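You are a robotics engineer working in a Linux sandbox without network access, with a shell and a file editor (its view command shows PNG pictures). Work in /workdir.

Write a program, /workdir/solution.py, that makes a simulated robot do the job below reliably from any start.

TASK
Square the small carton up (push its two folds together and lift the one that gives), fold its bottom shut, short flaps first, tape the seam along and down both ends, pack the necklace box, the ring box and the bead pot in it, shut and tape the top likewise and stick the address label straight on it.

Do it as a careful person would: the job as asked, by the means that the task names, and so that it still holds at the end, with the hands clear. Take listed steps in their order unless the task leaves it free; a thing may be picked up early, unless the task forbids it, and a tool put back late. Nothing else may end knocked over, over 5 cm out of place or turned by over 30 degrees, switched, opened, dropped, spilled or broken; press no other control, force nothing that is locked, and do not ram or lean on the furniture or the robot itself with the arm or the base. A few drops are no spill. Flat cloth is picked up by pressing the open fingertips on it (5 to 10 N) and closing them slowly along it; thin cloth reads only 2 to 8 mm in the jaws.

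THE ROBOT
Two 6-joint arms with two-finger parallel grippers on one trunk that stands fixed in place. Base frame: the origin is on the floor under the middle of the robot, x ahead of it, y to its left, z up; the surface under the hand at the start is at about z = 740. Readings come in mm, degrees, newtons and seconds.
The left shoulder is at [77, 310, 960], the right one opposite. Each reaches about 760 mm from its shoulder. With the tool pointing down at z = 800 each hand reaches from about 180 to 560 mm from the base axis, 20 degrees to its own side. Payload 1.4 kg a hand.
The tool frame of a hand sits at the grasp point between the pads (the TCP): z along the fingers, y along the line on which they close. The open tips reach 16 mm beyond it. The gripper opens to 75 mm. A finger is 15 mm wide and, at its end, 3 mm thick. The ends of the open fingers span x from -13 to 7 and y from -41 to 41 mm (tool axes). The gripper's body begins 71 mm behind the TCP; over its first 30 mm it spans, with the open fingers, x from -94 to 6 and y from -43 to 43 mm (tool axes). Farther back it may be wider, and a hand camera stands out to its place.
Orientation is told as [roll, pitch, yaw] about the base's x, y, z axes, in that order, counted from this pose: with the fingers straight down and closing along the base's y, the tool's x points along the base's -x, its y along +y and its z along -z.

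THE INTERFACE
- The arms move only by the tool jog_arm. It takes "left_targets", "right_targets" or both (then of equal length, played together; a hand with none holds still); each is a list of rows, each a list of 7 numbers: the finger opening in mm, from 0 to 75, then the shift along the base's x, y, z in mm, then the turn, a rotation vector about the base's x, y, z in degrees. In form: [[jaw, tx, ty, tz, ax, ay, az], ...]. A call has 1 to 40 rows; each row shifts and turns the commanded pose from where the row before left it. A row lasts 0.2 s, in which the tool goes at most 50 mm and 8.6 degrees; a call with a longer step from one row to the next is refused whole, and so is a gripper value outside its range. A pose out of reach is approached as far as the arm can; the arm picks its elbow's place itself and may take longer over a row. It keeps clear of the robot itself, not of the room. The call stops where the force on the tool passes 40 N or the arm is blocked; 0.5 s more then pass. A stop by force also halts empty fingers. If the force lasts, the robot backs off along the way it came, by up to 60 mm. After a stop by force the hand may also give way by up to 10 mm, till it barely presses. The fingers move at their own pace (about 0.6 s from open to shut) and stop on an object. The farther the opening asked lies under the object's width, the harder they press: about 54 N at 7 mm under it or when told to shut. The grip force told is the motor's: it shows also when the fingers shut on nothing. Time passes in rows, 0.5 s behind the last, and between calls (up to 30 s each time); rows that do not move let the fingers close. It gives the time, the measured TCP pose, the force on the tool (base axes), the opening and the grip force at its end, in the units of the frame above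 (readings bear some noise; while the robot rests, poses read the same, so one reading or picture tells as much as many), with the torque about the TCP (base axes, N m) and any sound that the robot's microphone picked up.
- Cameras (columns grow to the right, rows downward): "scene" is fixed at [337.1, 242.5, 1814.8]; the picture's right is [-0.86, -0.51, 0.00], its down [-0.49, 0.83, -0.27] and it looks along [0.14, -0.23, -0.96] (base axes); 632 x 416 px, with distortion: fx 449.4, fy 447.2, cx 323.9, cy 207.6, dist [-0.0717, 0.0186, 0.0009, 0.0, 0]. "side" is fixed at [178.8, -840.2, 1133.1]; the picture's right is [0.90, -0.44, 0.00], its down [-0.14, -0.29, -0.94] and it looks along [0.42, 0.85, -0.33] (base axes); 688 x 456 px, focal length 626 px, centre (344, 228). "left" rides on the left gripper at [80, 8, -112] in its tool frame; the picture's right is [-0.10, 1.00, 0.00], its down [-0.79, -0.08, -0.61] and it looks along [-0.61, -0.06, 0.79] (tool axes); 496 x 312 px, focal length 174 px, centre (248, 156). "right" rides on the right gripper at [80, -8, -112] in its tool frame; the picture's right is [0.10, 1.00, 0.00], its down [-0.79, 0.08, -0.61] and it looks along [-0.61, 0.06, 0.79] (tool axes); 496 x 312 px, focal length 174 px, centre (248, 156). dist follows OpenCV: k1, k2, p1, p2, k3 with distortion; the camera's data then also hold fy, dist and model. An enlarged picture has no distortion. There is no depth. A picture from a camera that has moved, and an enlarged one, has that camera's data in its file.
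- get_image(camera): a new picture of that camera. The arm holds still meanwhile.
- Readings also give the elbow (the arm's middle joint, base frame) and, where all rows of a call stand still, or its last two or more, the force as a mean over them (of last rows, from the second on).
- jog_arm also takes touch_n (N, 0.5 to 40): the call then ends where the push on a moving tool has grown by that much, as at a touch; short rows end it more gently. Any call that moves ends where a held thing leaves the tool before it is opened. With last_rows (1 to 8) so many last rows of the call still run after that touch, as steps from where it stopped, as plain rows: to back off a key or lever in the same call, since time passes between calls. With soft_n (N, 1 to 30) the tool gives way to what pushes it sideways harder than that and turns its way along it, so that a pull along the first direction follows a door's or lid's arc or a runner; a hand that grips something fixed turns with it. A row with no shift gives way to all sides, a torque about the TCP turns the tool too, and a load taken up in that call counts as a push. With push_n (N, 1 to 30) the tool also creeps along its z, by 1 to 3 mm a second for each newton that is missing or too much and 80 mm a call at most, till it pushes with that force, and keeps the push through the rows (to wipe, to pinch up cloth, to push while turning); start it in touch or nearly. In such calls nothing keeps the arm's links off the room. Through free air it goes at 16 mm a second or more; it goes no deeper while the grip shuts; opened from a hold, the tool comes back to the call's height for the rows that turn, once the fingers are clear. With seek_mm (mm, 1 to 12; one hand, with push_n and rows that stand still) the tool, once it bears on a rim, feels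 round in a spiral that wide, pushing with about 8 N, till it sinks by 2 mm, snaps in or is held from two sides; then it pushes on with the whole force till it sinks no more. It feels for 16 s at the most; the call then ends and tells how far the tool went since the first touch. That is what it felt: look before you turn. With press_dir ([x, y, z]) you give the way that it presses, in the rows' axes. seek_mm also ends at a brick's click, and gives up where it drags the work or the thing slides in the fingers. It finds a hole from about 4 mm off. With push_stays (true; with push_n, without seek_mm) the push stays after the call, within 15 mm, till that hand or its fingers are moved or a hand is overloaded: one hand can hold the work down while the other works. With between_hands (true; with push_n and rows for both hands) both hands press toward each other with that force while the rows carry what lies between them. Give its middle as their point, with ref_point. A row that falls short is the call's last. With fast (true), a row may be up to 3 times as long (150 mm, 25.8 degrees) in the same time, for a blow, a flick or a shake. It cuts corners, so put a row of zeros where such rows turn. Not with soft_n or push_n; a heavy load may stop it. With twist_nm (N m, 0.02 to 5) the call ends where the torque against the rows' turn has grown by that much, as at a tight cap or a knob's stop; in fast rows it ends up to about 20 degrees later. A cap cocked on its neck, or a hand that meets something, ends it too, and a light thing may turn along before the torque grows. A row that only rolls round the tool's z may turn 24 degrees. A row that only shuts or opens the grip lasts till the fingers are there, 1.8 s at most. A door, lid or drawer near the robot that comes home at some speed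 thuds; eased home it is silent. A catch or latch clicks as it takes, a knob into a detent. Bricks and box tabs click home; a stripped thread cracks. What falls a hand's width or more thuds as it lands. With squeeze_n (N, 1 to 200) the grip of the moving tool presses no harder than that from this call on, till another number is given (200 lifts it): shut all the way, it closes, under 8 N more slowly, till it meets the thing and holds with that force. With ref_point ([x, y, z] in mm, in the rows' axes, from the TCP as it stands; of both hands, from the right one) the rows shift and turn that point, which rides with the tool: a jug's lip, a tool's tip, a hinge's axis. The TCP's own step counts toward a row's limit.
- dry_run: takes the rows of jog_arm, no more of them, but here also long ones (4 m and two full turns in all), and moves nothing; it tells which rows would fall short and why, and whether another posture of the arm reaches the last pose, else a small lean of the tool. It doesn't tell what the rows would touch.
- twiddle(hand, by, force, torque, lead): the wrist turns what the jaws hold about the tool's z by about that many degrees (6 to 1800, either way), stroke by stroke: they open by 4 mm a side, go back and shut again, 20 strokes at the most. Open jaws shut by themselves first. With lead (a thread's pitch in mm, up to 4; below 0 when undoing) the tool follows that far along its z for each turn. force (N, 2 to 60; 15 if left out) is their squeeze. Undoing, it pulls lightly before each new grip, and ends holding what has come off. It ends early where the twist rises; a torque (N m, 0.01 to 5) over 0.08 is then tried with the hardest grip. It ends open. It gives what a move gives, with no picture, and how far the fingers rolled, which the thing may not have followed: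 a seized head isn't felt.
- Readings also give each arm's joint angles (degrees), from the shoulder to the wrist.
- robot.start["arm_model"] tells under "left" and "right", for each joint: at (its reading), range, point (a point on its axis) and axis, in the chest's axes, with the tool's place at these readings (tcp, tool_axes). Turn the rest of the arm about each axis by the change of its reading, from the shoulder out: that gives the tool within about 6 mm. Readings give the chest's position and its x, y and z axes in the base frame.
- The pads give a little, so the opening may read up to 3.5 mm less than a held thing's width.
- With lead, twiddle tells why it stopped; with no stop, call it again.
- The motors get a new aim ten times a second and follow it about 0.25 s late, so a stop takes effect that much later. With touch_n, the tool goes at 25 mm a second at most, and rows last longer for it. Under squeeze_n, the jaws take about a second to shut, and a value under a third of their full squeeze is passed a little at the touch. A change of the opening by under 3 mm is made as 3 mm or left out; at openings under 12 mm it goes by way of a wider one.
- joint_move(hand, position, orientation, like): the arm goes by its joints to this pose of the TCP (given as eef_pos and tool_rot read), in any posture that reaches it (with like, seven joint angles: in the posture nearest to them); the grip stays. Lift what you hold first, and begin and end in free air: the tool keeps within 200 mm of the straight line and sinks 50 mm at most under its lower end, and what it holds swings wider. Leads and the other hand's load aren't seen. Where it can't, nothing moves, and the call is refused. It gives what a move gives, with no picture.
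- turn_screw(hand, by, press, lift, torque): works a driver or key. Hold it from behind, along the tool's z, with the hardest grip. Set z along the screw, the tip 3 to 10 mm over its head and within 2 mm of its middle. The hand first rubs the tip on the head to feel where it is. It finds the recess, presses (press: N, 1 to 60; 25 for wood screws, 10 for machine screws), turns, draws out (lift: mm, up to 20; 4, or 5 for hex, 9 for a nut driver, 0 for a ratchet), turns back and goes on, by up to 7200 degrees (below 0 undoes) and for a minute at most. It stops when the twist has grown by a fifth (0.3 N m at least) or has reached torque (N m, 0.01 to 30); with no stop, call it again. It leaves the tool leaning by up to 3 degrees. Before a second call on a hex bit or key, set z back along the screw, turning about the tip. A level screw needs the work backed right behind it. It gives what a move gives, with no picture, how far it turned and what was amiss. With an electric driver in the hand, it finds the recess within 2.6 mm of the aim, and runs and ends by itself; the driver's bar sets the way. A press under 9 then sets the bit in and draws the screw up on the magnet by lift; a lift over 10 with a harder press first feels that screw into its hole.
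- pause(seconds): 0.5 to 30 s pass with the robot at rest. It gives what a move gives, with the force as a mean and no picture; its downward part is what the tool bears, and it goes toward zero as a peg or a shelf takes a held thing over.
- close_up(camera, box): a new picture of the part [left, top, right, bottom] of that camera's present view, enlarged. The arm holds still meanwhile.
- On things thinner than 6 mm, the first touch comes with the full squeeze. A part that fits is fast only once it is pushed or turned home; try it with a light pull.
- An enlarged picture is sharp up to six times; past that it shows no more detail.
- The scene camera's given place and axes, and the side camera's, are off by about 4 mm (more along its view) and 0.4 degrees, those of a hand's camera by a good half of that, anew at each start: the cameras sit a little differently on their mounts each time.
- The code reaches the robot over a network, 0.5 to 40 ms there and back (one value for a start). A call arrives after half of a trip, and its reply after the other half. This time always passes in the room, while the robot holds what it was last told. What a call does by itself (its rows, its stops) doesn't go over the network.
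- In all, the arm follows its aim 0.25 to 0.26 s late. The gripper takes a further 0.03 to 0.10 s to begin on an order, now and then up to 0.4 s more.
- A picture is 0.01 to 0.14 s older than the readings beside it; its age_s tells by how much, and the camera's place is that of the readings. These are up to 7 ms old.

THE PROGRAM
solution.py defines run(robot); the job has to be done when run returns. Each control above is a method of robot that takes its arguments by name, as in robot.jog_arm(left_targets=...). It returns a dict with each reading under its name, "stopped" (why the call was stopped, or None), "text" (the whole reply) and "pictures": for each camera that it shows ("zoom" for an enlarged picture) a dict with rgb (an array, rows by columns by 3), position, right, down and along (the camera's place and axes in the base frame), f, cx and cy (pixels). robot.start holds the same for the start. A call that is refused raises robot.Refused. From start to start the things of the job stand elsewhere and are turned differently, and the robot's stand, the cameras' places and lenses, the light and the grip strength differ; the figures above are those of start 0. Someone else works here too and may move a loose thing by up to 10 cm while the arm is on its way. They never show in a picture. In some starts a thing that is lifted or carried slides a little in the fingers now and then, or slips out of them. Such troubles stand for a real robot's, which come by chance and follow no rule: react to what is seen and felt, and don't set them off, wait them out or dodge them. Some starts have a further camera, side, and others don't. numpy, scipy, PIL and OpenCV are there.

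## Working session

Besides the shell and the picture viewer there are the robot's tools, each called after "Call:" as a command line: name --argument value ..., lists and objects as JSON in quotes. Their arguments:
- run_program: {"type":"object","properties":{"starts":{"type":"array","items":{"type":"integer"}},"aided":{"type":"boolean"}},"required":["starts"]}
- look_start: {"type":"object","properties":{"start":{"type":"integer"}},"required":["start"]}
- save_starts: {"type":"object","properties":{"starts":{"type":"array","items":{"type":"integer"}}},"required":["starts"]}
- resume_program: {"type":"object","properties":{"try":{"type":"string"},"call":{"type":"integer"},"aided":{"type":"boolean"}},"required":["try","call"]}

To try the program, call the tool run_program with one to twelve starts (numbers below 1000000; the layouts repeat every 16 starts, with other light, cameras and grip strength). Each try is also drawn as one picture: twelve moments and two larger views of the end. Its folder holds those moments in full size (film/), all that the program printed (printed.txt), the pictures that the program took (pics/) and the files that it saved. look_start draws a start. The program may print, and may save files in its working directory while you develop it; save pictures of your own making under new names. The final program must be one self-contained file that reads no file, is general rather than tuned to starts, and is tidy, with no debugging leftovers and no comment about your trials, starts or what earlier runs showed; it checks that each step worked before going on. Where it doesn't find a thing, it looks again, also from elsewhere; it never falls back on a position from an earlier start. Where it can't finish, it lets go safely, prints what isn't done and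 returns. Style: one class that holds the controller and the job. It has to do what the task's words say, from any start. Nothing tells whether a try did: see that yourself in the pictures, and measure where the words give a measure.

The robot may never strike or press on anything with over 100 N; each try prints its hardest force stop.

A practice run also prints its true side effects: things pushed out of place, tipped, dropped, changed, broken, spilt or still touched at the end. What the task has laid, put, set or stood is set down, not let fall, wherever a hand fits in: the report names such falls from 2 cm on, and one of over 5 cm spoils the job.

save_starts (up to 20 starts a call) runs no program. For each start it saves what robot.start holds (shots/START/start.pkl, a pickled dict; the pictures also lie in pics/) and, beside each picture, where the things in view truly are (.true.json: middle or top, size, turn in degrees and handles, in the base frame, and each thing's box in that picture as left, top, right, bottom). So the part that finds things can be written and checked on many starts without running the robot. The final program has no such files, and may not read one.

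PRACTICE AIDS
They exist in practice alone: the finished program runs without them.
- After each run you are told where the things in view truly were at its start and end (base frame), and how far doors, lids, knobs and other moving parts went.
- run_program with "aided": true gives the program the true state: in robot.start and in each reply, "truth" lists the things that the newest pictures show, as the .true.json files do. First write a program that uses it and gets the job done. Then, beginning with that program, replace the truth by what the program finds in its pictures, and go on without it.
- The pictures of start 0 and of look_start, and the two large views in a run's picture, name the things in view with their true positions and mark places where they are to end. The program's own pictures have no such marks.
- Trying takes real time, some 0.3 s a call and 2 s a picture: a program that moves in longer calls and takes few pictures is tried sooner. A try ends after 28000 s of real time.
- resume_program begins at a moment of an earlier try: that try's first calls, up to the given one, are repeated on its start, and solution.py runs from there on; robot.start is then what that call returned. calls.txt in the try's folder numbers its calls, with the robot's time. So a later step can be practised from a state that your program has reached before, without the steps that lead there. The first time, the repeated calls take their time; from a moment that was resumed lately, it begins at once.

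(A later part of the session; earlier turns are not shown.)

```bash
cd /workdir && cat src/00_head.py src/10_motion.py
```

```text
"""Squares a carton up, shuts and tapes its bottom, packs it, shuts and tapes its top and labels it.

Units are mm, degrees and newtons, in the robot's base frame as the scene camera sees it.
"""
import re
from collections import Counter, namedtuple
from functools import partial
from itertools import product

import cv2
import numpy as np
from scipy.optimize import least_squares
from scipy.spatial.transform import Rotation

X, Y, Z = np.eye(3)
NONE = np.zeros(3)
TABLE = 740.0
DOWN = np.diag([-1.0, 1.0, -1.0])           # tool axes with the fingers straight down
TIP = np.array([0.0, 0.0, 16.0])            # the fingertips in the tool's frame
TIPS = np.array(list(product((-8, 7), (-3, 3), (16,))), float)     # their corners, when they are shut
NIB = np.array([-8.0, -37.5, 16.0])         # the corner of an open finger that catches the flat carton's fold
LENS = np.array([80.0, 0.0, -112.0])        # a hand's camera in the tool's frame
SIDE = {"left": 1, "right": -1}
OTHER = {"left": "right", "right": "left"}

# The arms: link lengths, joint ranges and joint stiffness (N m / rad).
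UPPER, FORE, LINK = 264.0, np.hypot(245, 60), 74.0
BEND = np.degrees(np.arctan2(60, 245))
HAND = np.array([44.0, 0.0, 166.3])
RANGE = np.array([[-148, 173], [-88, 118], [2, 175], [-88, 88], [2, 178], [-118, 118]], float)
STIFF = np.array([80.0, 80.0, 80.0, 10.0, 10.0, 10.0])
LAG = 105.0         # how far a command may lie beyond the tool without the arm's being taken for blocked
# How far an arm may differ from its readings: six joint zeros, its base's place and its camera's place.
SKEW_SPREAD = np.array([0.7, 0.4, 0.5, 2.5, 1.5, 3.0, 15, 12, 4, 2.5, 2.5, 2.5])

# Where a hand is wanted: TCP, tool axes, opening, and the force and the torque about the TCP that it exerts.
Way = namedtuple("Way", "p R jaw force torque")
# A block: its middle, its axes and half of its size.
Block = namedtuple("Block", "p R half")
# A picture: the camera, three colour maps (logarithms, 0 on the table top) and where the robot hides nothing.
View = namedtuple("View", "p R f centre red yellow light free")

TRUNK = Block(np.zeros(3), np.eye(3), np.array([182.0, 600, 892]))          # what the robot keeps its hands out of
BULK = np.array([(0, 0, 16), *product((6, -94), (-43, 43), (-71, -101)), *product((-14, -74), (-30, 30), (-195,)),
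                 *product((80,), (-15, 15), (-112,))], float)               # the hand's outermost points


class Trouble(Exception):
    """A step has failed."""


# -------------------------------------------------------------------- geometry

def vec(*values):
    return np.array(values, float)


def norm(v):
    return np.linalg.norm(v, axis=-1)


def unit(v):
    return v / norm(v)


def sin(degrees):
    return np.sin(np.radians(degrees))


def cos(degrees):
    return np.cos(np.radians(degrees))


def heading(v):
    return np.degrees(np.arctan2(v[1], v[0]))


def level(degrees):
    """The level direction with this heading."""
    return vec(cos(degrees), sin(degrees), 0)


def nearest(angle, to, period=360):
    return to + (angle - to + period / 2) % period - period / 2


def turn(axis, degrees=1.0):
    """The matrix of a turn about an axis, or of a rotation vector in degrees."""
    return cv2.Rodrigues(np.radians(np.asarray(axis, float) * degrees))[0]


def turn_vector(R):
    return np.degrees(Rotation.from_matrix(R).as_rotvec())


def axes(z, x):
    """Tool axes with the fingers along z and the camera's side towards x."""
    z = unit(z)
    x = unit(x - z * (x @ z))
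    return np.column_stack([x, np.cross(z, x), z])


def grid(xs, ys, zs):
    return np.array(list(product(xs, ys, zs)), float)


def grown(points, by):
    return (points[:, None] + grid(*[(-by, by)] * 3)).reshape(-1, 3)


def corners(block, grow=0.0):
    return block.p + (grid(*[(-1, 1)] * 3) * (block.half + grow)) @ block.R.T


def around(points, yaw):
    """The upright block, turned by yaw, that holds some points."""
    R = turn(Z, yaw)
    low, high = (points @ R).min(axis=0), (points @ R).max(axis=0)
    return Block(R @ (low + high) / 2, R, (high - low) / 2)


def outside(points, block):
    """How far the nearest of some points lies outside a block (below 0: inside)."""
    beyond = np.abs((points - block.p) @ block.R) - block.half
    return (norm(np.maximum(beyond, 0)) + np.minimum(beyond.max(axis=1), 0)).min()


# -------------------------------------------------------------------- the arms

def joints_for(hand, p, R):
    """The joint angles for a tool pose."""
    side = SIDE[hand]
    wrist = p - R @ HAND - vec(60, 300 * side, 960)
    swing = heading(wrist)
    local = turn(Z, -swing) @ R
    pitch = np.degrees(np.arctan2(-local[2, 2], local[0, 2]))
    yaw = np.degrees(np.arcsin(np.clip(local[1, 2], -1, 1)))
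    rest = (turn(Y, pitch) @ turn(Z, yaw)).T @ local
    roll = np.degrees(np.arctan2(rest[2, 1], rest[1, 1]))
    out, up = np.hypot(*wrist[:2]) - 20 - LINK * cos(pitch), wrist[2] + LINK * sin(pitch)
    elbow = np.degrees(np.arccos(np.clip((out ** 2 + up ** 2 - UPPER ** 2 - FORE ** 2) / (2 * UPPER * FORE), -1, 1)))
    shoulder = np.degrees(np.arctan2(out, up) - np.arctan2(FORE * sin(elbow), UPPER + FORE * cos(elbow)))
    return vec(-side * swing, shoulder, elbow + BEND, pitch - (shoulder + elbow + BEND - 90), 90 + side * yaw, -side * roll)


def chain(hand, q):
    """Points on the six joints' axes, those axes, the TCP and the tool axes at some joint angles."""
    side = SIDE[hand]
    base, R1 = vec(60, 300 * side, 960), turn(Z, -side * q[0])
    shoulder = base + R1 @ vec(20, 0, 0)
    elbow = shoulder + R1 @ turn(Y, q[1]) @ vec(0, 0, UPPER)
    R3 = R1 @ turn(Y, q[1] + q[2] - 90)
    fourth = elbow + R3 @ vec(245, 0, 60)
    R4 = R3 @ turn(Y, q[3])
    wrist = fourth + R4 @ vec(LINK, 0, 0)
    R = R4 @ turn(Z, side * (q[4] - 90)) @ turn(X, -side * q[5]) @ turn(Y, 90)
    points = np.array([base, shoulder, elbow, fourth, wrist, wrist])
    hinges = np.array([-side * Z, R1[:, 1], R1[:, 1], R1[:, 1], side * R4[:, 2], -side * R[:, 2]])
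    return points, hinges, wrist + R @ HAND, R


def leeway(hand, q):
    """About how many degrees a posture keeps from the joints' ends, a stretched elbow and the robot's trunk."""
    points, _, p, R = chain(hand, q)
    trunk = min(outside(p + BULK @ R.T, TRUNK), outside(points[3:5], TRUNK) - 30)
    return min((q - RANGE[:, 0]).min(), (RANGE[:, 1] - q).min(), (q[2] - BEND - 12) / 2, trunk / 2.5)


def spine(hand, q):
    """Points along the middle of an arm, from the shoulder into the hand."""
    points, _, p, R = chain(hand, q)
    knots = [*points[1:5], p + R @ vec(0, 0, -86)]
    return np.vstack([np.linspace(a, b, count) for a, b, count in zip(knots, knots[1:], (8, 12, 4, 5))])


def hand_parts(jaw):
    """The fingers, the gripper's body, its motor and the camera as convex parts in the tool's frame."""
    sections = ((-8, 16, 3), (-25, -5, 7), (-60, -35, 15), (-100, -52, 24), (-94, -71, 24))
    fingers = [np.vstack([grid((7, x / 2, x), (s * jaw / 2, s * (jaw / 2 + thick)), (z,)) for x, z, thick in sections])
               for s in (1, -1)]
    return fingers + [grid(range(-94, 7, 20), (-43, -14, 14, 43), (-71, -101)), grid((-14, -74), (-30, 30), (-130, -166, -195)),
                      grid((10, 40, 68, 92), (-20, 20), (-100, -124))]


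def wrist_motor(hand, p, R):
    """Points of the motor that stands out from the wrist at a tool pose."""
    wrist = p - R @ HAND
    aside = level(heading(wrist - vec(60, 300 * SIDE[hand], 0)) + 90)
    out = unit(np.cross(R[:, 2], aside))
    return wrist + grid((50, 100), (-27, 27), (-27, 27)) @ np.array([out, aside, np.cross(out, aside)])


def touch(point, R, jaw=0.0, push=NONE, at=TIP):
    """The way that brings the tool's point `at` to a point and pushes there."""
    lever = R @ at
    return Way(point - lever, R, jaw, np.asarray(push, float), np.cross(lever, push) / 1000)


def grasp_axes(side, tilt=0.0, lean=0.0):
    """Tool axes for a grip from above with the camera on a side; a tilt takes the hand away from that side."""
    R = axes(-Z, side)
    return turn(R[:, 0], lean) @ turn(R[:, 1], tilt) @ R


def carried(way, pose, goal):
    """The way that goes along with a thing from one pose on the table to another."""
    T = turn(Z, goal[2] - pose[2])
    return way._replace(p=vec(*goal[:2], 0) + T @ (way.p - vec(*pose[:2], 0)), R=T @ way.R)


def between(a, b, share):
    R = turn(turn_vector(b.R @ a.R.T), share) @ a.R
    return Way(a.p + (b.p - a.p) * share, R, b.jaw, a.force + (b.force - a.force) * share,
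               a.torque + (b.torque - a.torque) * share)


class Packer:
    def __init__(self, robot):
        self.robot = robot
        self.read = dict(robot.start)
        self.scene = robot.start["pictures"]["scene"]
        self.skew = {hand: np.zeros(12) for hand in SIDE}
        self.held = {hand: np.zeros((0, 3)) for hand in SIDE}       # points of what a hand carries, in its frame
        self.poses, self.things = {}, {}                            # what stands on the table, and blocks around it
        self.taken = {}                                             # for a hand: what it carries, from where, and the way there
        self.gun_home = self.grip = self.pinch = None               # where the tape gun lay; how it and the label are held
        self.rolling = None                                         # the place for rolling the carton over
        self.former = None                                          # the carton's pose before the last step
        self.surveyed, self.seams, self.packed, self.labelled = False, 0, {}, False        # how far the job has got
        self.creased = set()                                        # the flaps that have been bent, each with its end's number
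        self.top = None                                             # the table top's outline
        self.tints = {}                                             # the table top's colour in each camera
        self.asked, self.way = {}, {}                               # the pose asked of each arm, and what it is meant to give
        self.adrift = set()                                         # the arms whose asked pose is only roughly known
        for hand in SIDE:
            self.take_over(hand, min(75.0, self.read[hand + "_width"]))

    # ---------------------------------------------------------------- moving

    def call(self, name, **arguments):
        reply = getattr(self.robot, name)(**arguments)
        self.read.update(reply)
        return reply

    def reading(self, hand):
        turned = Rotation.from_euler("xyz", self.read[hand + "_tool_rot"], degrees=True).as_matrix()
        return np.array(self.read[hand + "_eef_pos"], float), turned @ DOWN

    def place(self, hand, q):
        """Where the tool truly is when the motors read these angles."""
        p, R = chain(hand, q + self.skew[hand][:6])[2:]
        return p + self.skew[hand][6:9], R

    def joints(self, hand, way):
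        """The motors' angles that truly bring the tool to a way."""
        return joints_for(hand, way.p - self.skew[hand][6:9], way.R) - self.skew[hand][:6]

    def pose(self, hand):
        return self.place(hand, joints_for(hand, *self.reading(hand)))

    def tip(self, hand, at=TIP):
        p, R = self.pose(hand)
        return p + R @ at

    def width(self, hand):
        return self.read[hand + "_width"]

    def strayed(self, hand):
        """Whether something keeps the hand from its way."""
        return norm(self.pose(hand)[0] - self.way[hand].p) > 35

    def take_over(self, hand, jaw):
        """Go on from where the hand is, as the robot does after a stop."""
        self.asked[hand] = self.reading(hand)
        self.way[hand] = Way(*self.pose(hand), jaw, NONE, NONE)
        self.adrift.update(SIDE)

    def anchor(self, hand):
        """Rows only shift the asked pose, so name it outright once the hand is in free air again."""
        p, R = self.asked[hand]
        self.call("joint_move", hand=hand, position=p.tolist(), like=list(self.read[hand + "_joint angles"]),
                  orientation=Rotation.from_matrix(R @ DOWN).as_euler("xyz", degrees=True).tolist())
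        self.adrift.remove(hand)

    def command(self, hand, way):
        """The pose to ask of the soft arm so that it comes to lie, and to push, as the way says."""
        q = self.joints(hand, way)
        points, hinges, p, _ = chain(hand, q)
        give = np.degrees((np.cross(hinges, p - points) @ way.force / 1000 + hinges @ way.torque) / STIFF)
        q = q + give * LAG / max(norm(chain(hand, q + give)[2] - p), LAG)
        wanted = chain(hand, q)[2]
        low, high = np.maximum(RANGE[:, 0] + 1.5, vec(-180, -180, BEND + 6, -180, -180, -180)), RANGE[:, 1] - 1.5
        for _ in range(3):                  # at a joint's end the others make up for the place
            if (q >= low).all() and (q <= high).all():
                break
            q = np.clip(q, low, high)
            points, hinges, p, _ = chain(hand, q)
            slopes = np.radians(np.cross(hinges, p - points)).T * ((q > low) & (q < high))
            q = q + np.linalg.solve(slopes.T @ slopes + np.diag([1.0, 1, 1, 4, 4, 4]), slopes.T @ (wanted - p))
        return chain(hand, np.clip(q, low, high))[2:]

    def move(self, left=None, right=None, speed=200.0, spin=40.0, rest=0, **options):
        """Take the hands through their ways together, on straight lines."""
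        plans = {hand: [ways] if isinstance(ways, Way) else list(ways)
                 for hand, ways in (("left", left), ("right", right)) if ways is not None}
        stations = {hand: [(self.way[hand], self.asked[hand])] for hand in plans}
        for k in range(max(map(len, plans.values()))):
            legs = {hand: (stations[hand][-1][0], plans[hand][min(k, len(plans[hand]) - 1)]) for hand in plans}
            seconds = max(max(norm(b.p - a.p) / speed, norm(turn_vector(b.R @ a.R.T)) / spin,
                              norm(self.command(hand, b)[0] - self.command(hand, a)[0]) / speed)
                          for hand, (a, b) in legs.items())
            count = max(1, int(np.ceil(seconds / 0.2 - 1e-6)))
            for step in range(1, count + 1):
                self.add_station(stations, {hand: between(*legs[hand], step / count) for hand in plans})
        for line in stations.values():
            line += line[-1:] * rest
        for first in range(0, len(next(iter(stations.values()))) - 1, 40):
            self.play({hand: line[first:first + 41] for hand, line in stations.items()}, options)

    def go(self, hand, ways, **options):
        self.move(**{hand: ways}, **options)

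    def add_station(self, stations, ways):
        """Append one step for each hand, cut into as many rows as the robot's limits ask for."""
        goals = {hand: self.command(hand, way) for hand, way in ways.items()}
        starts = {hand: stations[hand][-1][1] for hand in ways}
        steps = {hand: (goals[hand][0] - starts[hand][0], turn_vector(goals[hand][1] @ starts[hand][1].T)) for hand in ways}
        count = int(max(max(norm(shift) / 49, norm(twist) / 8.5) for shift, twist in steps.values())) + 1
        for hand, (shift, twist) in steps.items():
            p, R = starts[hand]
            stations[hand] += [(ways[hand], (p + shift * k / count, turn(twist, k / count) @ R)) for k in range(1, count + 1)]

    def play(self, stations, options):
        rows = {hand + "_targets": [[float(way.jaw), *map(float, p - p0), *map(float, turn_vector(R @ R0.T))]
                                    for (_, (p0, R0)), (way, (p, R)) in zip(line, line[1:])]
                for hand, line in stations.items()}
        reply = self.call("jog_arm", **rows, **options)
        short = re.search(r"out of reach[^\n]*?row (\d+)", reply["text"])
        for hand, line in stations.items():
            self.way[hand], self.asked[hand] = line[min(int(short.group(1)), len(line) - 1) if short else -1]
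            if reply["stopped"]:
                self.take_over(hand, self.way[hand].jaw)
        if reply["stopped"] or short:
            raise Trouble(f"an arm was stopped ({reply['stopped'] or 'out of reach'})")

    def shifted(self, hand, by=NONE, **changes):
        """The hand's present way, shifted and without its push."""
        return self.way[hand]._replace(**{"p": self.way[hand].p + by, "force": NONE, "torque": NONE, **changes})

    def settle(self, hand, way, at=TIP, within=1.5):
        """Go to a way through free air, and make up for what the joints' friction leaves over."""
        aim = way
        for _ in range(3):
            self.go(hand, aim, speed=100, rest=1)
            miss = way.p + way.R @ at - self.tip(hand, at)
            if norm(miss) < within or norm(miss) > 15:
                break
            aim = aim._replace(p=aim.p + miss)
        return aim.p - way.p

    # ---------------------------------------------------------------- finding a path

    def hand_points(self, hand, p, R, jaw):
        return np.vstack([p + np.vstack([*hand_parts(jaw), self.held[hand]]) @ R.T, wrist_motor(hand, p, R)])

    def room(self, hand, q, jaw):
        """How far a posture keeps from each obstacle, less the distance that is wanted there."""
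        other, way = OTHER[hand], self.way[OTHER[hand]]
        p, R = self.place(hand, q)
        points, theirs = np.vstack([self.hand_points(hand, p, R, jaw), p + TIPS @ R.T]), self.hand_points(other, *way[:3])
        arm, their_arm = spine(hand, q), spine(other, self.joints(other, way))
        return vec(*[min(outside(points, block) - 22, outside(arm[14:], block) - 55)
                     for block in sum(self.things.values(), ROOM)],
                   norm(arm[:, None] - their_arm).min() - 165, norm(points[:, None] - theirs).min() - 40,
                   norm(points[:, None] - their_arm).min() - 70, norm(theirs[:, None] - arm).min() - 70,
                   norm(points[:, None] - arm[:14]).min() - 70, 3 * leeway(hand, q) - 9)

    def fits(self, hand, way):
        return self.room(hand, self.joints(hand, way), way.jaw).min() > 0

    def others(self, *names):
        return [other for other in self.things if other not in names]

    def gap(self, points, names):
        """How far some points keep from the named things."""
        return min([outside(points, block) for name in names for block in self.things.get(name, ())] + [100])

    def ease(self, hand, ways, names=()):
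        """The least leeway of the arm, or the least gap between the hand and the named things, in some ways."""
        return min(min(leeway(hand, self.joints(hand, way)), self.gap(self.hand_points(hand, *way[:3]), names)) for way in ways)

    def reaching(self, hand, points, R):
        """Tool axes that are tilted outwards just enough to reach all of some points with the fingertips."""
        across = np.cross(unit((points[0] - vec(60, 300 * SIDE[hand], 0)) * vec(1, 1, 0)), Z)
        tilted = [turn(across, tilt) @ R for tilt in range(0, 46, 3)]
        return max(tilted, key=lambda R: min(self.ease(hand, [touch(point, R) for point in points]), 7))

    def path(self, hand, goal, upright, via):
        """Ways that lead to a goal around all obstacles: those given, or others that turn the joints evenly."""
        start = self.way[hand]
        ends = [self.joints(hand, way) for way in (start, goal)]
        if leeway(hand, ends[1]) < 0:
            raise Trouble(f"the {hand} arm can't reach its goal")
        jaw = max(start.jaw, goal.jaw) if not len(self.held[hand]) else self.width(hand)
        least = [np.minimum(self.room(hand, q, jaw), 0) - 3 for q in ends]

        def postures(knots, step):
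            return [q for a, b in zip(knots, knots[1:]) for q in np.linspace(a, b, int(np.abs(b - a).max() / step) + 2)[1:]]

        def clear(q, slack):
            R = self.place(hand, q)[1]
            if upright and (R @ start.R.T)[2, 2] < cos(35):
                return False
            wanted = np.minimum(*[np.minimum(low + 0.8 * np.abs(q - end).max(), 0) for low, end in zip(least, ends)])
            wanted[:-1] = np.minimum(wanted[:-1], -slack)
            return (self.room(hand, q, jaw) >= wanted).all()

        def raised(way, height, aside=NONE):
            inward = unit((vec(60, 300 * SIDE[hand], 0) - way.p) * vec(1, 1, 0))
            return self.joints(hand, way._replace(p=way.p + aside + Z * height + inward * 0.4 * max(height - 80, 0)))

        if via and all(clear(self.joints(hand, way), 9) for way in via):
            return via
        if via: log('via blocked')
        random = np.random.default_rng(0)
        routes = [[]] + [[raised(start, a), raised(goal, b)] for a, b in product((0, 50, 110, 160, 210), repeat=2)]
        routes += [[raised(start, a, 60 * level(bearing)), raised(goal, b, 60 * level(bearing) * (b > 100))]
                   for a, b, bearing in product((80, 160, 220), (0, 50, 160), range(0, 360, 60))]
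        routes += [[(ends[0] + ends[1]) / 2 + random.normal(size=6) * vec(15, 25, 25, 30, 25, 10) * (1 + k / 400)] for k in range(600)]
        routes += [[end + random.normal(size=6) * vec(15, 20, 20, 25, 20, 10) for end in ends] for _ in range(900)]
        routes = [[ends[0], *route, ends[1]] for route in routes]
        routes.sort(key=lambda knots: norm(np.diff(knots, axis=0) * vec(2, 2, 2, 1, 1, 0.5)).sum())
        for slack, knots in product((0, 9), routes):
            if all(clear(q, slack) for part in (knots[1:-1], postures(knots, 15), postures(knots, 3)) for q in part):
                places = [self.place(hand, q) for q in postures(knots, 8)]
                return [between(start, goal, (k + 1) / len(places))._replace(p=p, R=R) for k, (p, R) in enumerate(places[:-1])]
        raise Trouble(f"no free path for the {hand} arm")

    def travel(self, hand, goal, upright=False, via=()):
        """Go to a way through free air; upright keeps the hand's load level."""
        self.go(hand, [*self.path(hand, goal, upright, via), goal], speed=240, spin=42)
        if self.strayed(hand):
            raise Trouble(f"the {hand} hand is caught on something")
        if hand in self.adrift:
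            self.anchor(hand)

    def approach(self, left, right):
        """Bring both hands to their ways, one after the other."""
        goals = {"left": left, "right": right}
        first = max(SIDE, key=lambda hand: self.room(hand, self.joints(hand, goals[hand]), goals[hand].jaw)[-6:-2].min())
        if self.room(first, self.joints(first, goals[first]), goals[first].jaw)[-6:-2].min() < -20:
            self.park(OTHER[first])
        for hand in (first, OTHER[first]):
            self.travel(hand, goals[hand])
        self.confirm()

    def park(self, *hands):
        """Take hands out of the work's and the scene camera's way."""
        for hand in hands:
            side = SIDE[hand]
            way = touch(vec(230, 540 * side, 990), turn(Z, 50 * side) @ turn(Y, -20) @ DOWN, 0 if len(self.held[hand]) else 75)
            if norm(way.p - self.way[hand].p) > 10:
                self.travel(hand, way)
```

```bash
cd /workdir && cat src/20_look.py src/30_goods.py
```

```text
    # ---------------------------------------------------------------- looking

    def view(self, camera, picture):
        """Make a view of a picture: the camera's true place, colours against the table top's, the robot masked."""
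        colour = np.log(cv2.GaussianBlur(picture["rgb"].astype(np.float32), (0, 0), 0.7) + 6)
        view = View(np.array(picture["position"]), np.column_stack([picture[key] for key in ("right", "down", "along")]),
                    picture["f"], vec(picture["cx"], picture["cy"]),
                    colour[..., 0] - colour[..., 1], colour[..., 1] - colour[..., 2], colour[..., 1], None)
        if camera in SIDE:
            view = self.mounted(camera, view, self.reading(camera), self.skew[camera])
        parts = []
        for hand in SIDE:
            p, R = self.pose(hand)
            own = hand_parts(self.width(hand))[:3 if hand == camera else 5]
            parts += [p + grown(part, 5 if hand == camera else 10) @ R.T for part in own]
            if hand != camera:
                parts += [point + grid(*[(-50, 50)] * 3) for point in spine(hand, joints_for(hand, p, R))]
                parts += [grown(wrist_motor(hand, p, R), 12)]
        free = silhouette(view, [part for part in parts if ((part - view.p) @ view.R)[:, 2].min() > 5]) == 0
        top = silhouette(view, [grid((x, x + 50), (y, y + 50), (TABLE,)) for x in range(350, 700, 50) for y in range(-650, 400, 50)
                                if (vec(x, y, TABLE) - view.p) @ view.R[:, 2] > 80]) > 0
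        top &= free & (np.abs(view.red) < 0.2) & (np.abs(view.yellow - 0.05) < 0.25) & (view.light > np.log(70))
        if top.mean() > 0.08 or camera not in self.tints:
            self.tints[camera] = [np.median(channel[top if top.any() else free]) for channel in view[4:7]]
        return View(*view[:4], *(channel - tint for channel, tint in zip(view[4:7], self.tints[camera])), free)

    @staticmethod
    def mounted(hand, view, reading, skew):
        """A hand camera's view, moved from its reported place to its true one."""
        p, R = chain(hand, joints_for(hand, *reading) + skew[:6])[2:]
        change = R @ reading[1].T
        return view._replace(p=p + skew[6:9] + R @ skew[9:] + change @ (view.p - reading[0]), R=change @ view.R)

    def look(self, camera):
        return self.view(camera, self.call("get_image", camera=camera)["pictures"][camera])

    def overview(self, point=None, size=None):
        """An undistorted picture by the scene camera: of all that it sees, or of a stretch around a point."""
        whole = self.scene["rgb"].shape[1::-1]
        box = vec(0, 0, *whole)
        if point is not None:
            local = (point - self.scene["position"]) @ np.column_stack([self.scene[key] for key in ("right", "down", "along")])
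            middle = local[:2] / local[2] * self.scene["f"] + (self.scene["cx"], self.scene["cy"])
            half = np.minimum(vec(whole[0] / whole[1], 1) * self.scene["f"] * size / 2 / local[2], box[2:] / 2)
            middle = np.clip(middle, half, whole - half)
            box = np.concatenate([middle - half, middle + half])
        return self.view("scene", self.call("close_up", camera="scene", box=[int(v) for v in box])["pictures"]["zoom"])

    def viewpoints(self, hand, point, distances, heights=(50, 62, 74, 86)):
        """Ways from which the hand's camera sees a point above the fingers, with their joint angles."""
        found = []
        for distance, height, bearing, roll in product(distances, heights, range(0, 360, 20), range(0, 360, 30)):
            towards = level(bearing) * cos(height) - Z * sin(height)
            R = axes(towards, level(roll) + Z * 0.01) @ turn(Y, 10)
            way = touch(point - towards * distance, R, 75, at=LENS)
            q = self.joints(hand, way)
            if (q > RANGE[:, 0] + 10).all() and (q < RANGE[:, 1] - 10).all() and q[2] > BEND + 25:
                found.append((way, q))
        return found

    def look_at(self, hand, point, distance, wish=lambda way: 0.0, **options):
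        """Take a picture of a point with a hand, from the nearest good place."""
        here = self.joints(hand, self.way[hand])
        choices = self.viewpoints(hand, point, (distance, distance * 1.2), **options)
        for way, _ in sorted(choices, key=lambda choice: wish(choice[0]) + 0.3 * norm(choice[1] - here)):
            if self.fits(hand, way):
                self.travel(hand, way)
                return self.look(hand)
        raise Trouble(f"the {hand} hand finds no place to look from")

    def know(self, name, pose):
        """Keep a thing's pose and a block around it; None takes it off the table."""
        self.poses.pop(name, None)
        self.things.pop(name, None)
        if pose is not None:
            parts = placed([LABEL_ROOM], *pose) if name == "label" else KINDS[name].shape(pose)
            parts = parts[2:5] if name == "tape gun" else [np.vstack(parts)]
            self.poses[name], self.things[name] = vec(*pose), [around(part, pose[2]) for part in parts]

    def sight(self, view, name, but=()):
        """A view with the mask of a thing's colour, and where neither the robot nor another thing interferes."""
        others = [grown(part, 4)
                  for other, pose in self.poses.items() if other not in (name, *but) for part in KINDS[other].shape(pose)]
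        if name == "carton" and self.packed:
            others += placed([grid((-88, 88), (-58, 58), (0, 62))], *self.poses["carton"][:3])
        known = view.free & (silhouette(view, [part for part in others if ((part - view.p) @ view.R[:, 2]).min() > 5]) == 0)
        if name in ("bead pot", "ring box", "feeder", "carton"):
            known &= silhouette(view, self.patches(view, limit=1000 if name == "feeder" else 720)) > 0
        return view, KINDS[name].colour(view), known

    def patches(self, view, near=None, within=None, limit=1000):
        """Squares that cover the table top, or its part near a point, in front of a camera."""
        middles = grid(np.arange(200, limit, 20), np.arange(-900, 800, 20), (TABLE,))
        middles = middles[(middles - view.p) @ view.R[:, 2] > 40]
        if near is not None:
            middles = middles[norm(middles[:, :2] - near[:2]) < within]
        return [middle + grid((-10, 10), (-10, 10), (0,)) for middle in middles if self.inland(middle) > 10]

    def inland(self, point):
        """How far a point lies inside the table top's outline."""
        return cv2.pointPolygonTest(self.top, (float(point[0]), float(point[1])), True)

    def find_table(self, *views):
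        sheet = np.stack(np.meshgrid(np.arange(0, 1300, 4.0), np.arange(-1100, 1000, 4.0), TABLE), axis=-1)[:, :, 0]
        plain = np.any([(sample(view, table_colour(view) & view.free, sheet) > 0.5) & (norm(sheet - view.p) < 2 * (view.p[2] - TABLE))
                        for view in views], axis=0)
        plain = cv2.morphologyEx(plain.astype(np.uint8), cv2.MORPH_OPEN, np.ones((5, 5)))
        _, regions, stats, _ = cv2.connectedComponentsWithStats(plain)
        if len(stats) < 2:
            raise Trouble("the table isn't seen")
        self.top = cv2.convexHull(sheet[regions == 1 + stats[1:, cv2.CC_STAT_AREA].argmax()][:, :2].astype(np.float32))

    def locate(self, name, views, guess, within=0, spread=(12, 12, 6), turns=None, but=()):
        """A thing's pose in some views, looked for within a distance of a guess; and how badly it matches."""
        kind = KINDS[name]
        sights = [self.sight(view, name, but) for view in views]
        if within:
            turns = period_of(name, guess) / 2 if turns is None else turns
            region = self.patches(views[0], vec(*guess), within)
            guess = search(sights[0], kind.shape, guess, guess[2] + np.arange(-turns, turns + 1, 7.5), region, kind.shades)
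        pose, _, misfit = fit(sights, kind.shape, guess, spread, shades=kind.shades)
        if name == "tape gun":              # the roll alone doesn't tell how the gun is turned
            (roller, G), (view, mask, known) = gun_frame(pose), sights[0]
            handle = sample(view, mask * known, roller + grid(range(-285, -184, 10), (0,), (30,))[None] @ G.T)
            misfit = max(misfit, 0.55 * ((handle > 0.7).sum() < 3))
        return pose, misfit

    def spot(self, name, view, guess, within):
        """Locate a thing in a view, whichever way up it is."""
        found = []
        for rest, reach in product(sorted(KINDS[name].rests, key=lambda rest: rest != tuple(guess[3:])), (0, within)):
            pose, misfit = self.locate(name, [view], (*guess[:3], *rest), reach, but=("flat carton",) * (name in GOODS))
            found.append((pose, misfit + 0.04 * any(rest)))
            if misfit < 0.12:
                break
        return min(found, key=lambda each: each[1])

    def hunt(self, name, guess=(450, -100, 0), gone=False):
        """Find a thing anywhere on the table: with the scene camera, or else with the hands' cameras.

        If it has been seen to be gone from the guess, the scene camera isn't believed to see it there."""
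        self.know(name, None)
        pose, misfit = self.spot(name, self.overview(), guess, 1500)
        misfit += gone and norm(pose[:2] - guess[:2]) < 20
        likely = vec(*(pose if misfit < 0.6 else guess)[:2])
        places = sorted([likely, *product((400, 580), range(-560, 400, 180))], key=lambda place: norm(place - likely))
        while misfit > 0.4 and places:
            place = vec(*places.pop(0), TABLE)
            hand = "left" if place[1] > -100 else "right"
            self.park(OTHER[hand])
            pose, misfit = self.spot(name, self.look_at(hand, place, 300), [*place[:2], guess[2]], 200)
        if misfit > 0.4:
            raise Trouble(f"the {name} isn't found")
        self.know(name, pose)
        return pose

    def is_there(self, hand, name, within):
        """Measure a thing under a hand with its camera; tells whether it is about where it was thought to be."""
        before = self.poses[name]
        pose, misfit = self.spot(name, self.look(hand), before, 130); log('seen', name, pose, misfit)
        if misfit > (0.5 if norm((pose - before)[:2]) < 12 else 0.35):
            self.go(hand, self.shifted(hand, Z * 50))
            self.park(hand)
            self.hunt(name, before, gone=True)
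            return False
        period = period_of(name, pose)
        pose[2] = nearest(pose[2], before[2], period) if period > 45 else before[2]
        self.know(name, pose)
        return norm(pose - before) < within

    def confirm(self, view=None):
        """Make sure that the carton still stands where it was measured, as far as the arms let it be seen."""
        name = "carton" if "carton" in self.poses else "flat carton"
        middle = self.things[name][0].p
        view, card, known = self.sight(view or self.overview(middle, 620), "carton", but=("flat carton",))
        cover = silhouette(view, KINDS[name].shape(self.poses[name])) > 0
        pixel = norm(middle - view.p) / view.f
        close = cv2.blur(cover.astype(np.float32), (int(120 / pixel),) * 2) > 0.01
        loads = [grown(self.way[hand].p + load @ self.way[hand].R.T, 10) for hand, load in self.held.items() if len(load)]
        wrong = known & close & (silhouette(view, loads) == 0) & np.where(cover, table_colour(view), card > 0.5)
        wrong = cv2.morphologyEx(wrong.astype(np.uint8), cv2.MORPH_OPEN, np.ones((int(12 / pixel),) * 2)); log('confirm', round(wrong.sum() * pixel ** 2))
        if wrong.sum() * pixel ** 2 > 900:
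            raise Trouble("the carton has been moved")

    def survey(self):
        """Find the table and all things on it, and learn where the hands truly are."""
        self.things["unknown"] = [Block(vec(520, 0, TABLE), np.eye(3), vec(280, 900, 75))]
        self.park(*sorted(SIDE, key=lambda hand: -SIDE[hand] * self.way[hand].p[1]))
        view = self.overview()
        self.find_table(view)
        missing = []
        for name in ("tape gun", "flat carton", "feeder", *GOODS):
            pose, misfit = self.locate(name, [view], (500, -100, 0, *KINDS[name].rests[0]), 1500)
            if misfit < 0.4:
                self.know(name, pose)
            else:
                missing.append(name)
        if "flat carton" in missing:
            missing.remove("flat carton")
            self.hunt("flat carton")
        self.measure_flat()
        if not missing:
            del self.things["unknown"]
        for hand in SIDE:
            self.calibrate(hand)
        self.find_table(view, *map(self.look, SIDE))
        for name in missing:
            self.hunt(name)
        self.find_label()
        self.things.pop("unknown", None)
        sweep = grid(np.linspace(-106, 106, 9), np.linspace(-75, 150, 8), (50,))
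        self.rolling = max(ROLLING, key=lambda place: min(self.gap(placed([sweep], *place)[0], FIXED), 45))
        self.surveyed = True

    def measure_flat(self):
        """Measure the flat carton; the slots between its upper flaps tell which end is which."""
        x, y, yaw = self.poses["flat carton"]
        view = self.overview(vec(x, y, TABLE) + 70 * level(yaw), 520)
        pose, misfit = self.locate("flat carton", [view], (x, y, yaw), 130, turns=30)
        if misfit > 0.15:
            pose = self.hunt("flat carton", (x, y, yaw))
            view = self.overview(vec(*pose[:2], TABLE) + 70 * level(pose[2]), 520)
        ends = [pose, vec(*pose[:2] + 140 * level(pose[2])[:2], pose[2] + 180)]
        slots = grid(np.arange(33, 48), (-105, -90, -75, 75, 90, 105), (12,))
        dark = [sample(view, view.light, placed([slots], *end)[0].reshape(-1, 6, 3)).min(axis=0).mean() for end in ends]
        pose = self.locate("flat carton", [view], ends[int(np.argmin(dark))])[0]
        self.know("flat carton", (*pose[:2], nearest(pose[2], -80)))

    def calibrate(self, hand):
        """Learn how the arm differs from its readings, from pictures of the flat carton in many postures."""
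        for _ in range(3):
            pose = self.poses["flat carton"]
            choices = self.viewpoints(hand, vec(*pose[:2], TABLE) + 70 * level(pose[2]), (290, 350, 410), (38, 50, 62, 74, 86))
            choices = [choice for choice in choices if self.fits(hand, choice[0])]
            chosen, shots = [], []
            for _ in range(min(7, len(choices))):
                chosen.append(max(choices, key=lambda choice: min(
                    [norm((choice[1] - q) * vec(0.5, 1, 1, 1, 1.5, 0.6)) for _, q in chosen] or [-abs(choice[1][5])])))
            for way, _ in sorted(chosen, key=lambda choice: choice[1][5]):
                self.travel(hand, way)
                shots.append((self.look(hand), self.reading(hand)))
            self.park(hand)
            self.measure_flat()
            skew, agreeing = self.skew_from(hand, shots)
            if agreeing >= 4 and norm(self.poses["flat carton"] - pose) < 3:
                self.skew[hand] = skew
                self.way[hand] = Way(*self.place(hand, joints_for(hand, *self.asked[hand])), 75, NONE, NONE)
                return
        raise Trouble(f"the {hand} arm can't be calibrated")

    def skew_from(self, hand, shots):
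        """The skew that explains pictures of the flat carton, and how many of them agree with it."""
        parts = KINDS["flat carton"].shape(self.poses["flat carton"])

        def misses(skew):
            out = [skew / SKEW_SPREAD]
            for (view, reading), seen, weight in matches:
                true = self.mounted(hand, view, reading, skew)
                out.append(0.3 * weight @ np.concatenate([true.p - seen.p, turn_vector(true.R @ seen.R.T)]))
            return np.concatenate(out)

        skew = np.zeros(12)
        for blurs, spread, limit in (((10, 7, 4, 2), 1.0, 0.1), ((7, 4, 2), 0.6, 0.06), ((4, 2, 1, 1), 0.6, 0.03)):
            matches = []
            for shot in shots:
                view = self.mounted(hand, *shot, skew)
                change, information, misfit = fit([self.sight(view, "flat carton")], lambda _: parts, np.zeros(6),
                                                  vec(12, 12, 12, 3, 3, 3) * spread, blurs, nudged)
                if misfit < limit:
                    matches.append((shot, nudged(view, change), np.linalg.cholesky(information).T))
            skew = least_squares(misses, skew, loss="cauchy", f_scale=1.5).x
        return skew, int((norm(misses(skew)[12:].reshape(-1, 6)) < 4).sum())

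    # ---------------------------------------------------------------- handling the goods

    def grips(self, hand, name, pose, depth, tilts=range(-40, 41, 8), offsets=(0,)):
        """The ways to grip one of the goods, the best first, each with how much room it leaves."""
        _, width, height = size_of(name, pose)
        depth = 28 if pose[3] else min(depth, height - 7)
        others = self.others(name, "flat carton" * bool(pose[3]))
        found = []
        for yaw, tilt, offset in product(pose[2] + np.arange(0, 360, period_of(name, pose)), tilts, offsets):
            point = vec(*pose[:2], TABLE + height - depth) - level(yaw) * offset * (not pose[3])
            way = touch(point, grasp_axes(level(yaw), tilt), width + 20)
            ways = [way._replace(p=way.p + Z * up) for up in (0, 30, 70)]
            free = min(self.ease(hand, ways, others), min(self.hand_points(hand, *way[:3])[:, 2]) - TABLE + 2)
            found.append((min(free, 6) + 0.2 * min(self.ease(hand, ways), 20) - 0.03 * abs(tilt) - 0.08 * abs(offset), free, way))
        return [grip[1:] for grip in sorted(found, key=lambda grip: -grip[0])]

    def pick(self, hand, name, plan):
        """Grip a thing where it is seen; plan(pose) gives the way of the grip and what is to follow."""
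        for attempt in range(6):
            planned = self.poses[name]
            way, sequel = plan(planned)
            self.travel(hand, way._replace(p=way.p + Z * 70, jaw=75))
            if not self.is_there(hand, name, 7 + 3 * attempt):
                continue
            pose = self.poses[name]
            way = carried(way, planned, pose)
            self.go(hand, way._replace(p=way.p + Z * 55))
            miss = self.settle(hand, way._replace(p=way.p + Z * 40))
            if not self.is_there(hand, name, 12):
                continue
            self.go(hand, way._replace(p=way.p + miss), speed=80, rest=1)
            self.go(hand, self.shifted(hand, jaw=0), rest=5, squeeze_n=15)
            if name == "tape gun":
                self.go(hand, self.shifted(hand), rest=3, squeeze_n=200)
            if np.abs(self.width(hand) + 1 - (vec(22, 31) if name == "tape gun" else size_of(name, pose))).min() < 4:
                self.take(hand, name, pose)
                return sequel
            self.let_go(hand, 75)
            self.go(hand, self.shifted(hand, Z * 70))
        raise Trouble(f"the {name} can't be gripped")

    def take(self, hand, name, pose):
        """Note that a hand holds a thing that it has gripped on the table."""
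        p, R = self.pose(hand)
        self.know(name, pose)
        self.held[hand] = (np.vstack([corners(block) for block in self.things[name]]) - p) @ R
        self.taken[hand] = name, pose, self.way[hand]
        self.know(name, None)

    def shift(self, name, spots):
        """Carry one of the goods to the first spot, of those that spots(pose) gives, that suits."""
        others = self.others(name)

        def plan(hand, pose):
            grips, goals = self.grips(hand, name, pose, 22, offsets=(0, 30, -30)[:3 if name == "necklace box" else 1]), spots(pose)
            for need, (free, grip) in product((5, 1), grips[:6]):
                for goal in goals if free >= need else ():
                    way = carried(grip, pose, goal)._replace(jaw=grip.jaw - 4)
                    if self.ease(hand, [way, way._replace(p=way.p + Z * 70)], others) > need:
                        return grip, (goal, way._replace(jaw=0))
            raise Trouble(f"there is no way to move the {name}")

        hand = max(SIDE, key=lambda hand: min(self.grips(hand, name, self.poses[name], 19)[0][0], 6 if hand == "left" else 5))
        self.park(OTHER[hand])
        goal, way = self.pick(hand, name, partial(plan, hand))
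        self.go(hand, self.shifted(hand, Z * 12), speed=60)
        self.set_down(hand, name, goal, way)

    def set_down(self, hand, name, pose, way):
        self.travel(hand, way._replace(p=way.p + Z * 14), upright=True)
        self.go(hand, way._replace(p=way.p + self.settle(hand, way._replace(p=way.p + Z * 8)), force=-Z), speed=30, rest=1)
        self.let_go(hand, min(self.width(hand) + 17, 75))
        self.know(name, pose)
        self.go(hand, self.shifted(hand, Z * 70))

    def let_go(self, hand, jaw):
        self.go(hand, self.shifted(hand, jaw=jaw), rest=3, squeeze_n=200)
        self.held[hand] = np.zeros((0, 3))
        self.taken.pop(hand, None)

    def vacant(self, name, pose, margin):
        """Whether a thing would stand well on the table and apart from all other things."""
        block = around(np.vstack(KINDS[name].shape(pose)), pose[2])
        points = block.p + grid(np.linspace(-1, 1, 7), (-1, 0, 1), (-1,)) * block.half @ block.R.T + Z * 4
        return min(map(self.inland, points)) > 12 and self.gap(points, self.others(name)) > margin

    def shared_spots(self, name, pose):
        """Free spots that both hands reach."""
        goals = [vec(*goal, pose[3]) for goal in grid(range(300, 481, 20), range(-20, 121, 20), pose[2] + np.arange(-90, 91, 30))]
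        goals.sort(key=lambda goal: norm((goal[:3] - (380, 35, pose[2])) * vec(1, 1, 0.2)))
        return [goal for goal in goals if self.vacant(name, goal, 25)]

    @staticmethod
    def in_zone(zone, name, pose):
        return outside(zone, around(np.vstack(KINDS[name].shape(pose)), pose[2])) < 25

    def in_the_way(self, zone, but=None):
        """Those of the goods that stand close to some points on the table."""
        return [name for name in GOODS if name != but and name in self.poses and self.in_zone(zone, name, self.poses[name])]

    def clear_away(self, zone, but=None):
        """Put the goods aside that are in the way; what the left hand doesn't reach, the right one brings nearer to it."""
        wide = grown(zone, 6)
        for _ in range(7):
            if not self.in_the_way(zone, but):
                return
            name = max(self.in_the_way(zone, but), key=lambda name: self.grips("left", name, self.poses[name], 19)[0][0])

            def spots(pose):
                goals = [vec(*goal, pose[3]) for goal in grid(range(300, 560, 20), range(100, 460, 20), pose[2] + vec(0, -45, 45))]
                goals.sort(key=lambda goal: norm((goal - pose)[:3] * vec(1, 1, 0.3)) + 0.5 * norm(goal[:2] - (330, 120)))
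                goals = [goal for goal in goals if self.vacant(name, goal, 15) and not self.in_zone(wide, name, goal)]
                goals.sort(key=lambda goal: not self.vacant(name, goal, 32))
                return goals + self.shared_spots(name, pose)

            self.shift(name, spots)
        raise Trouble("the goods can't be put aside")
```

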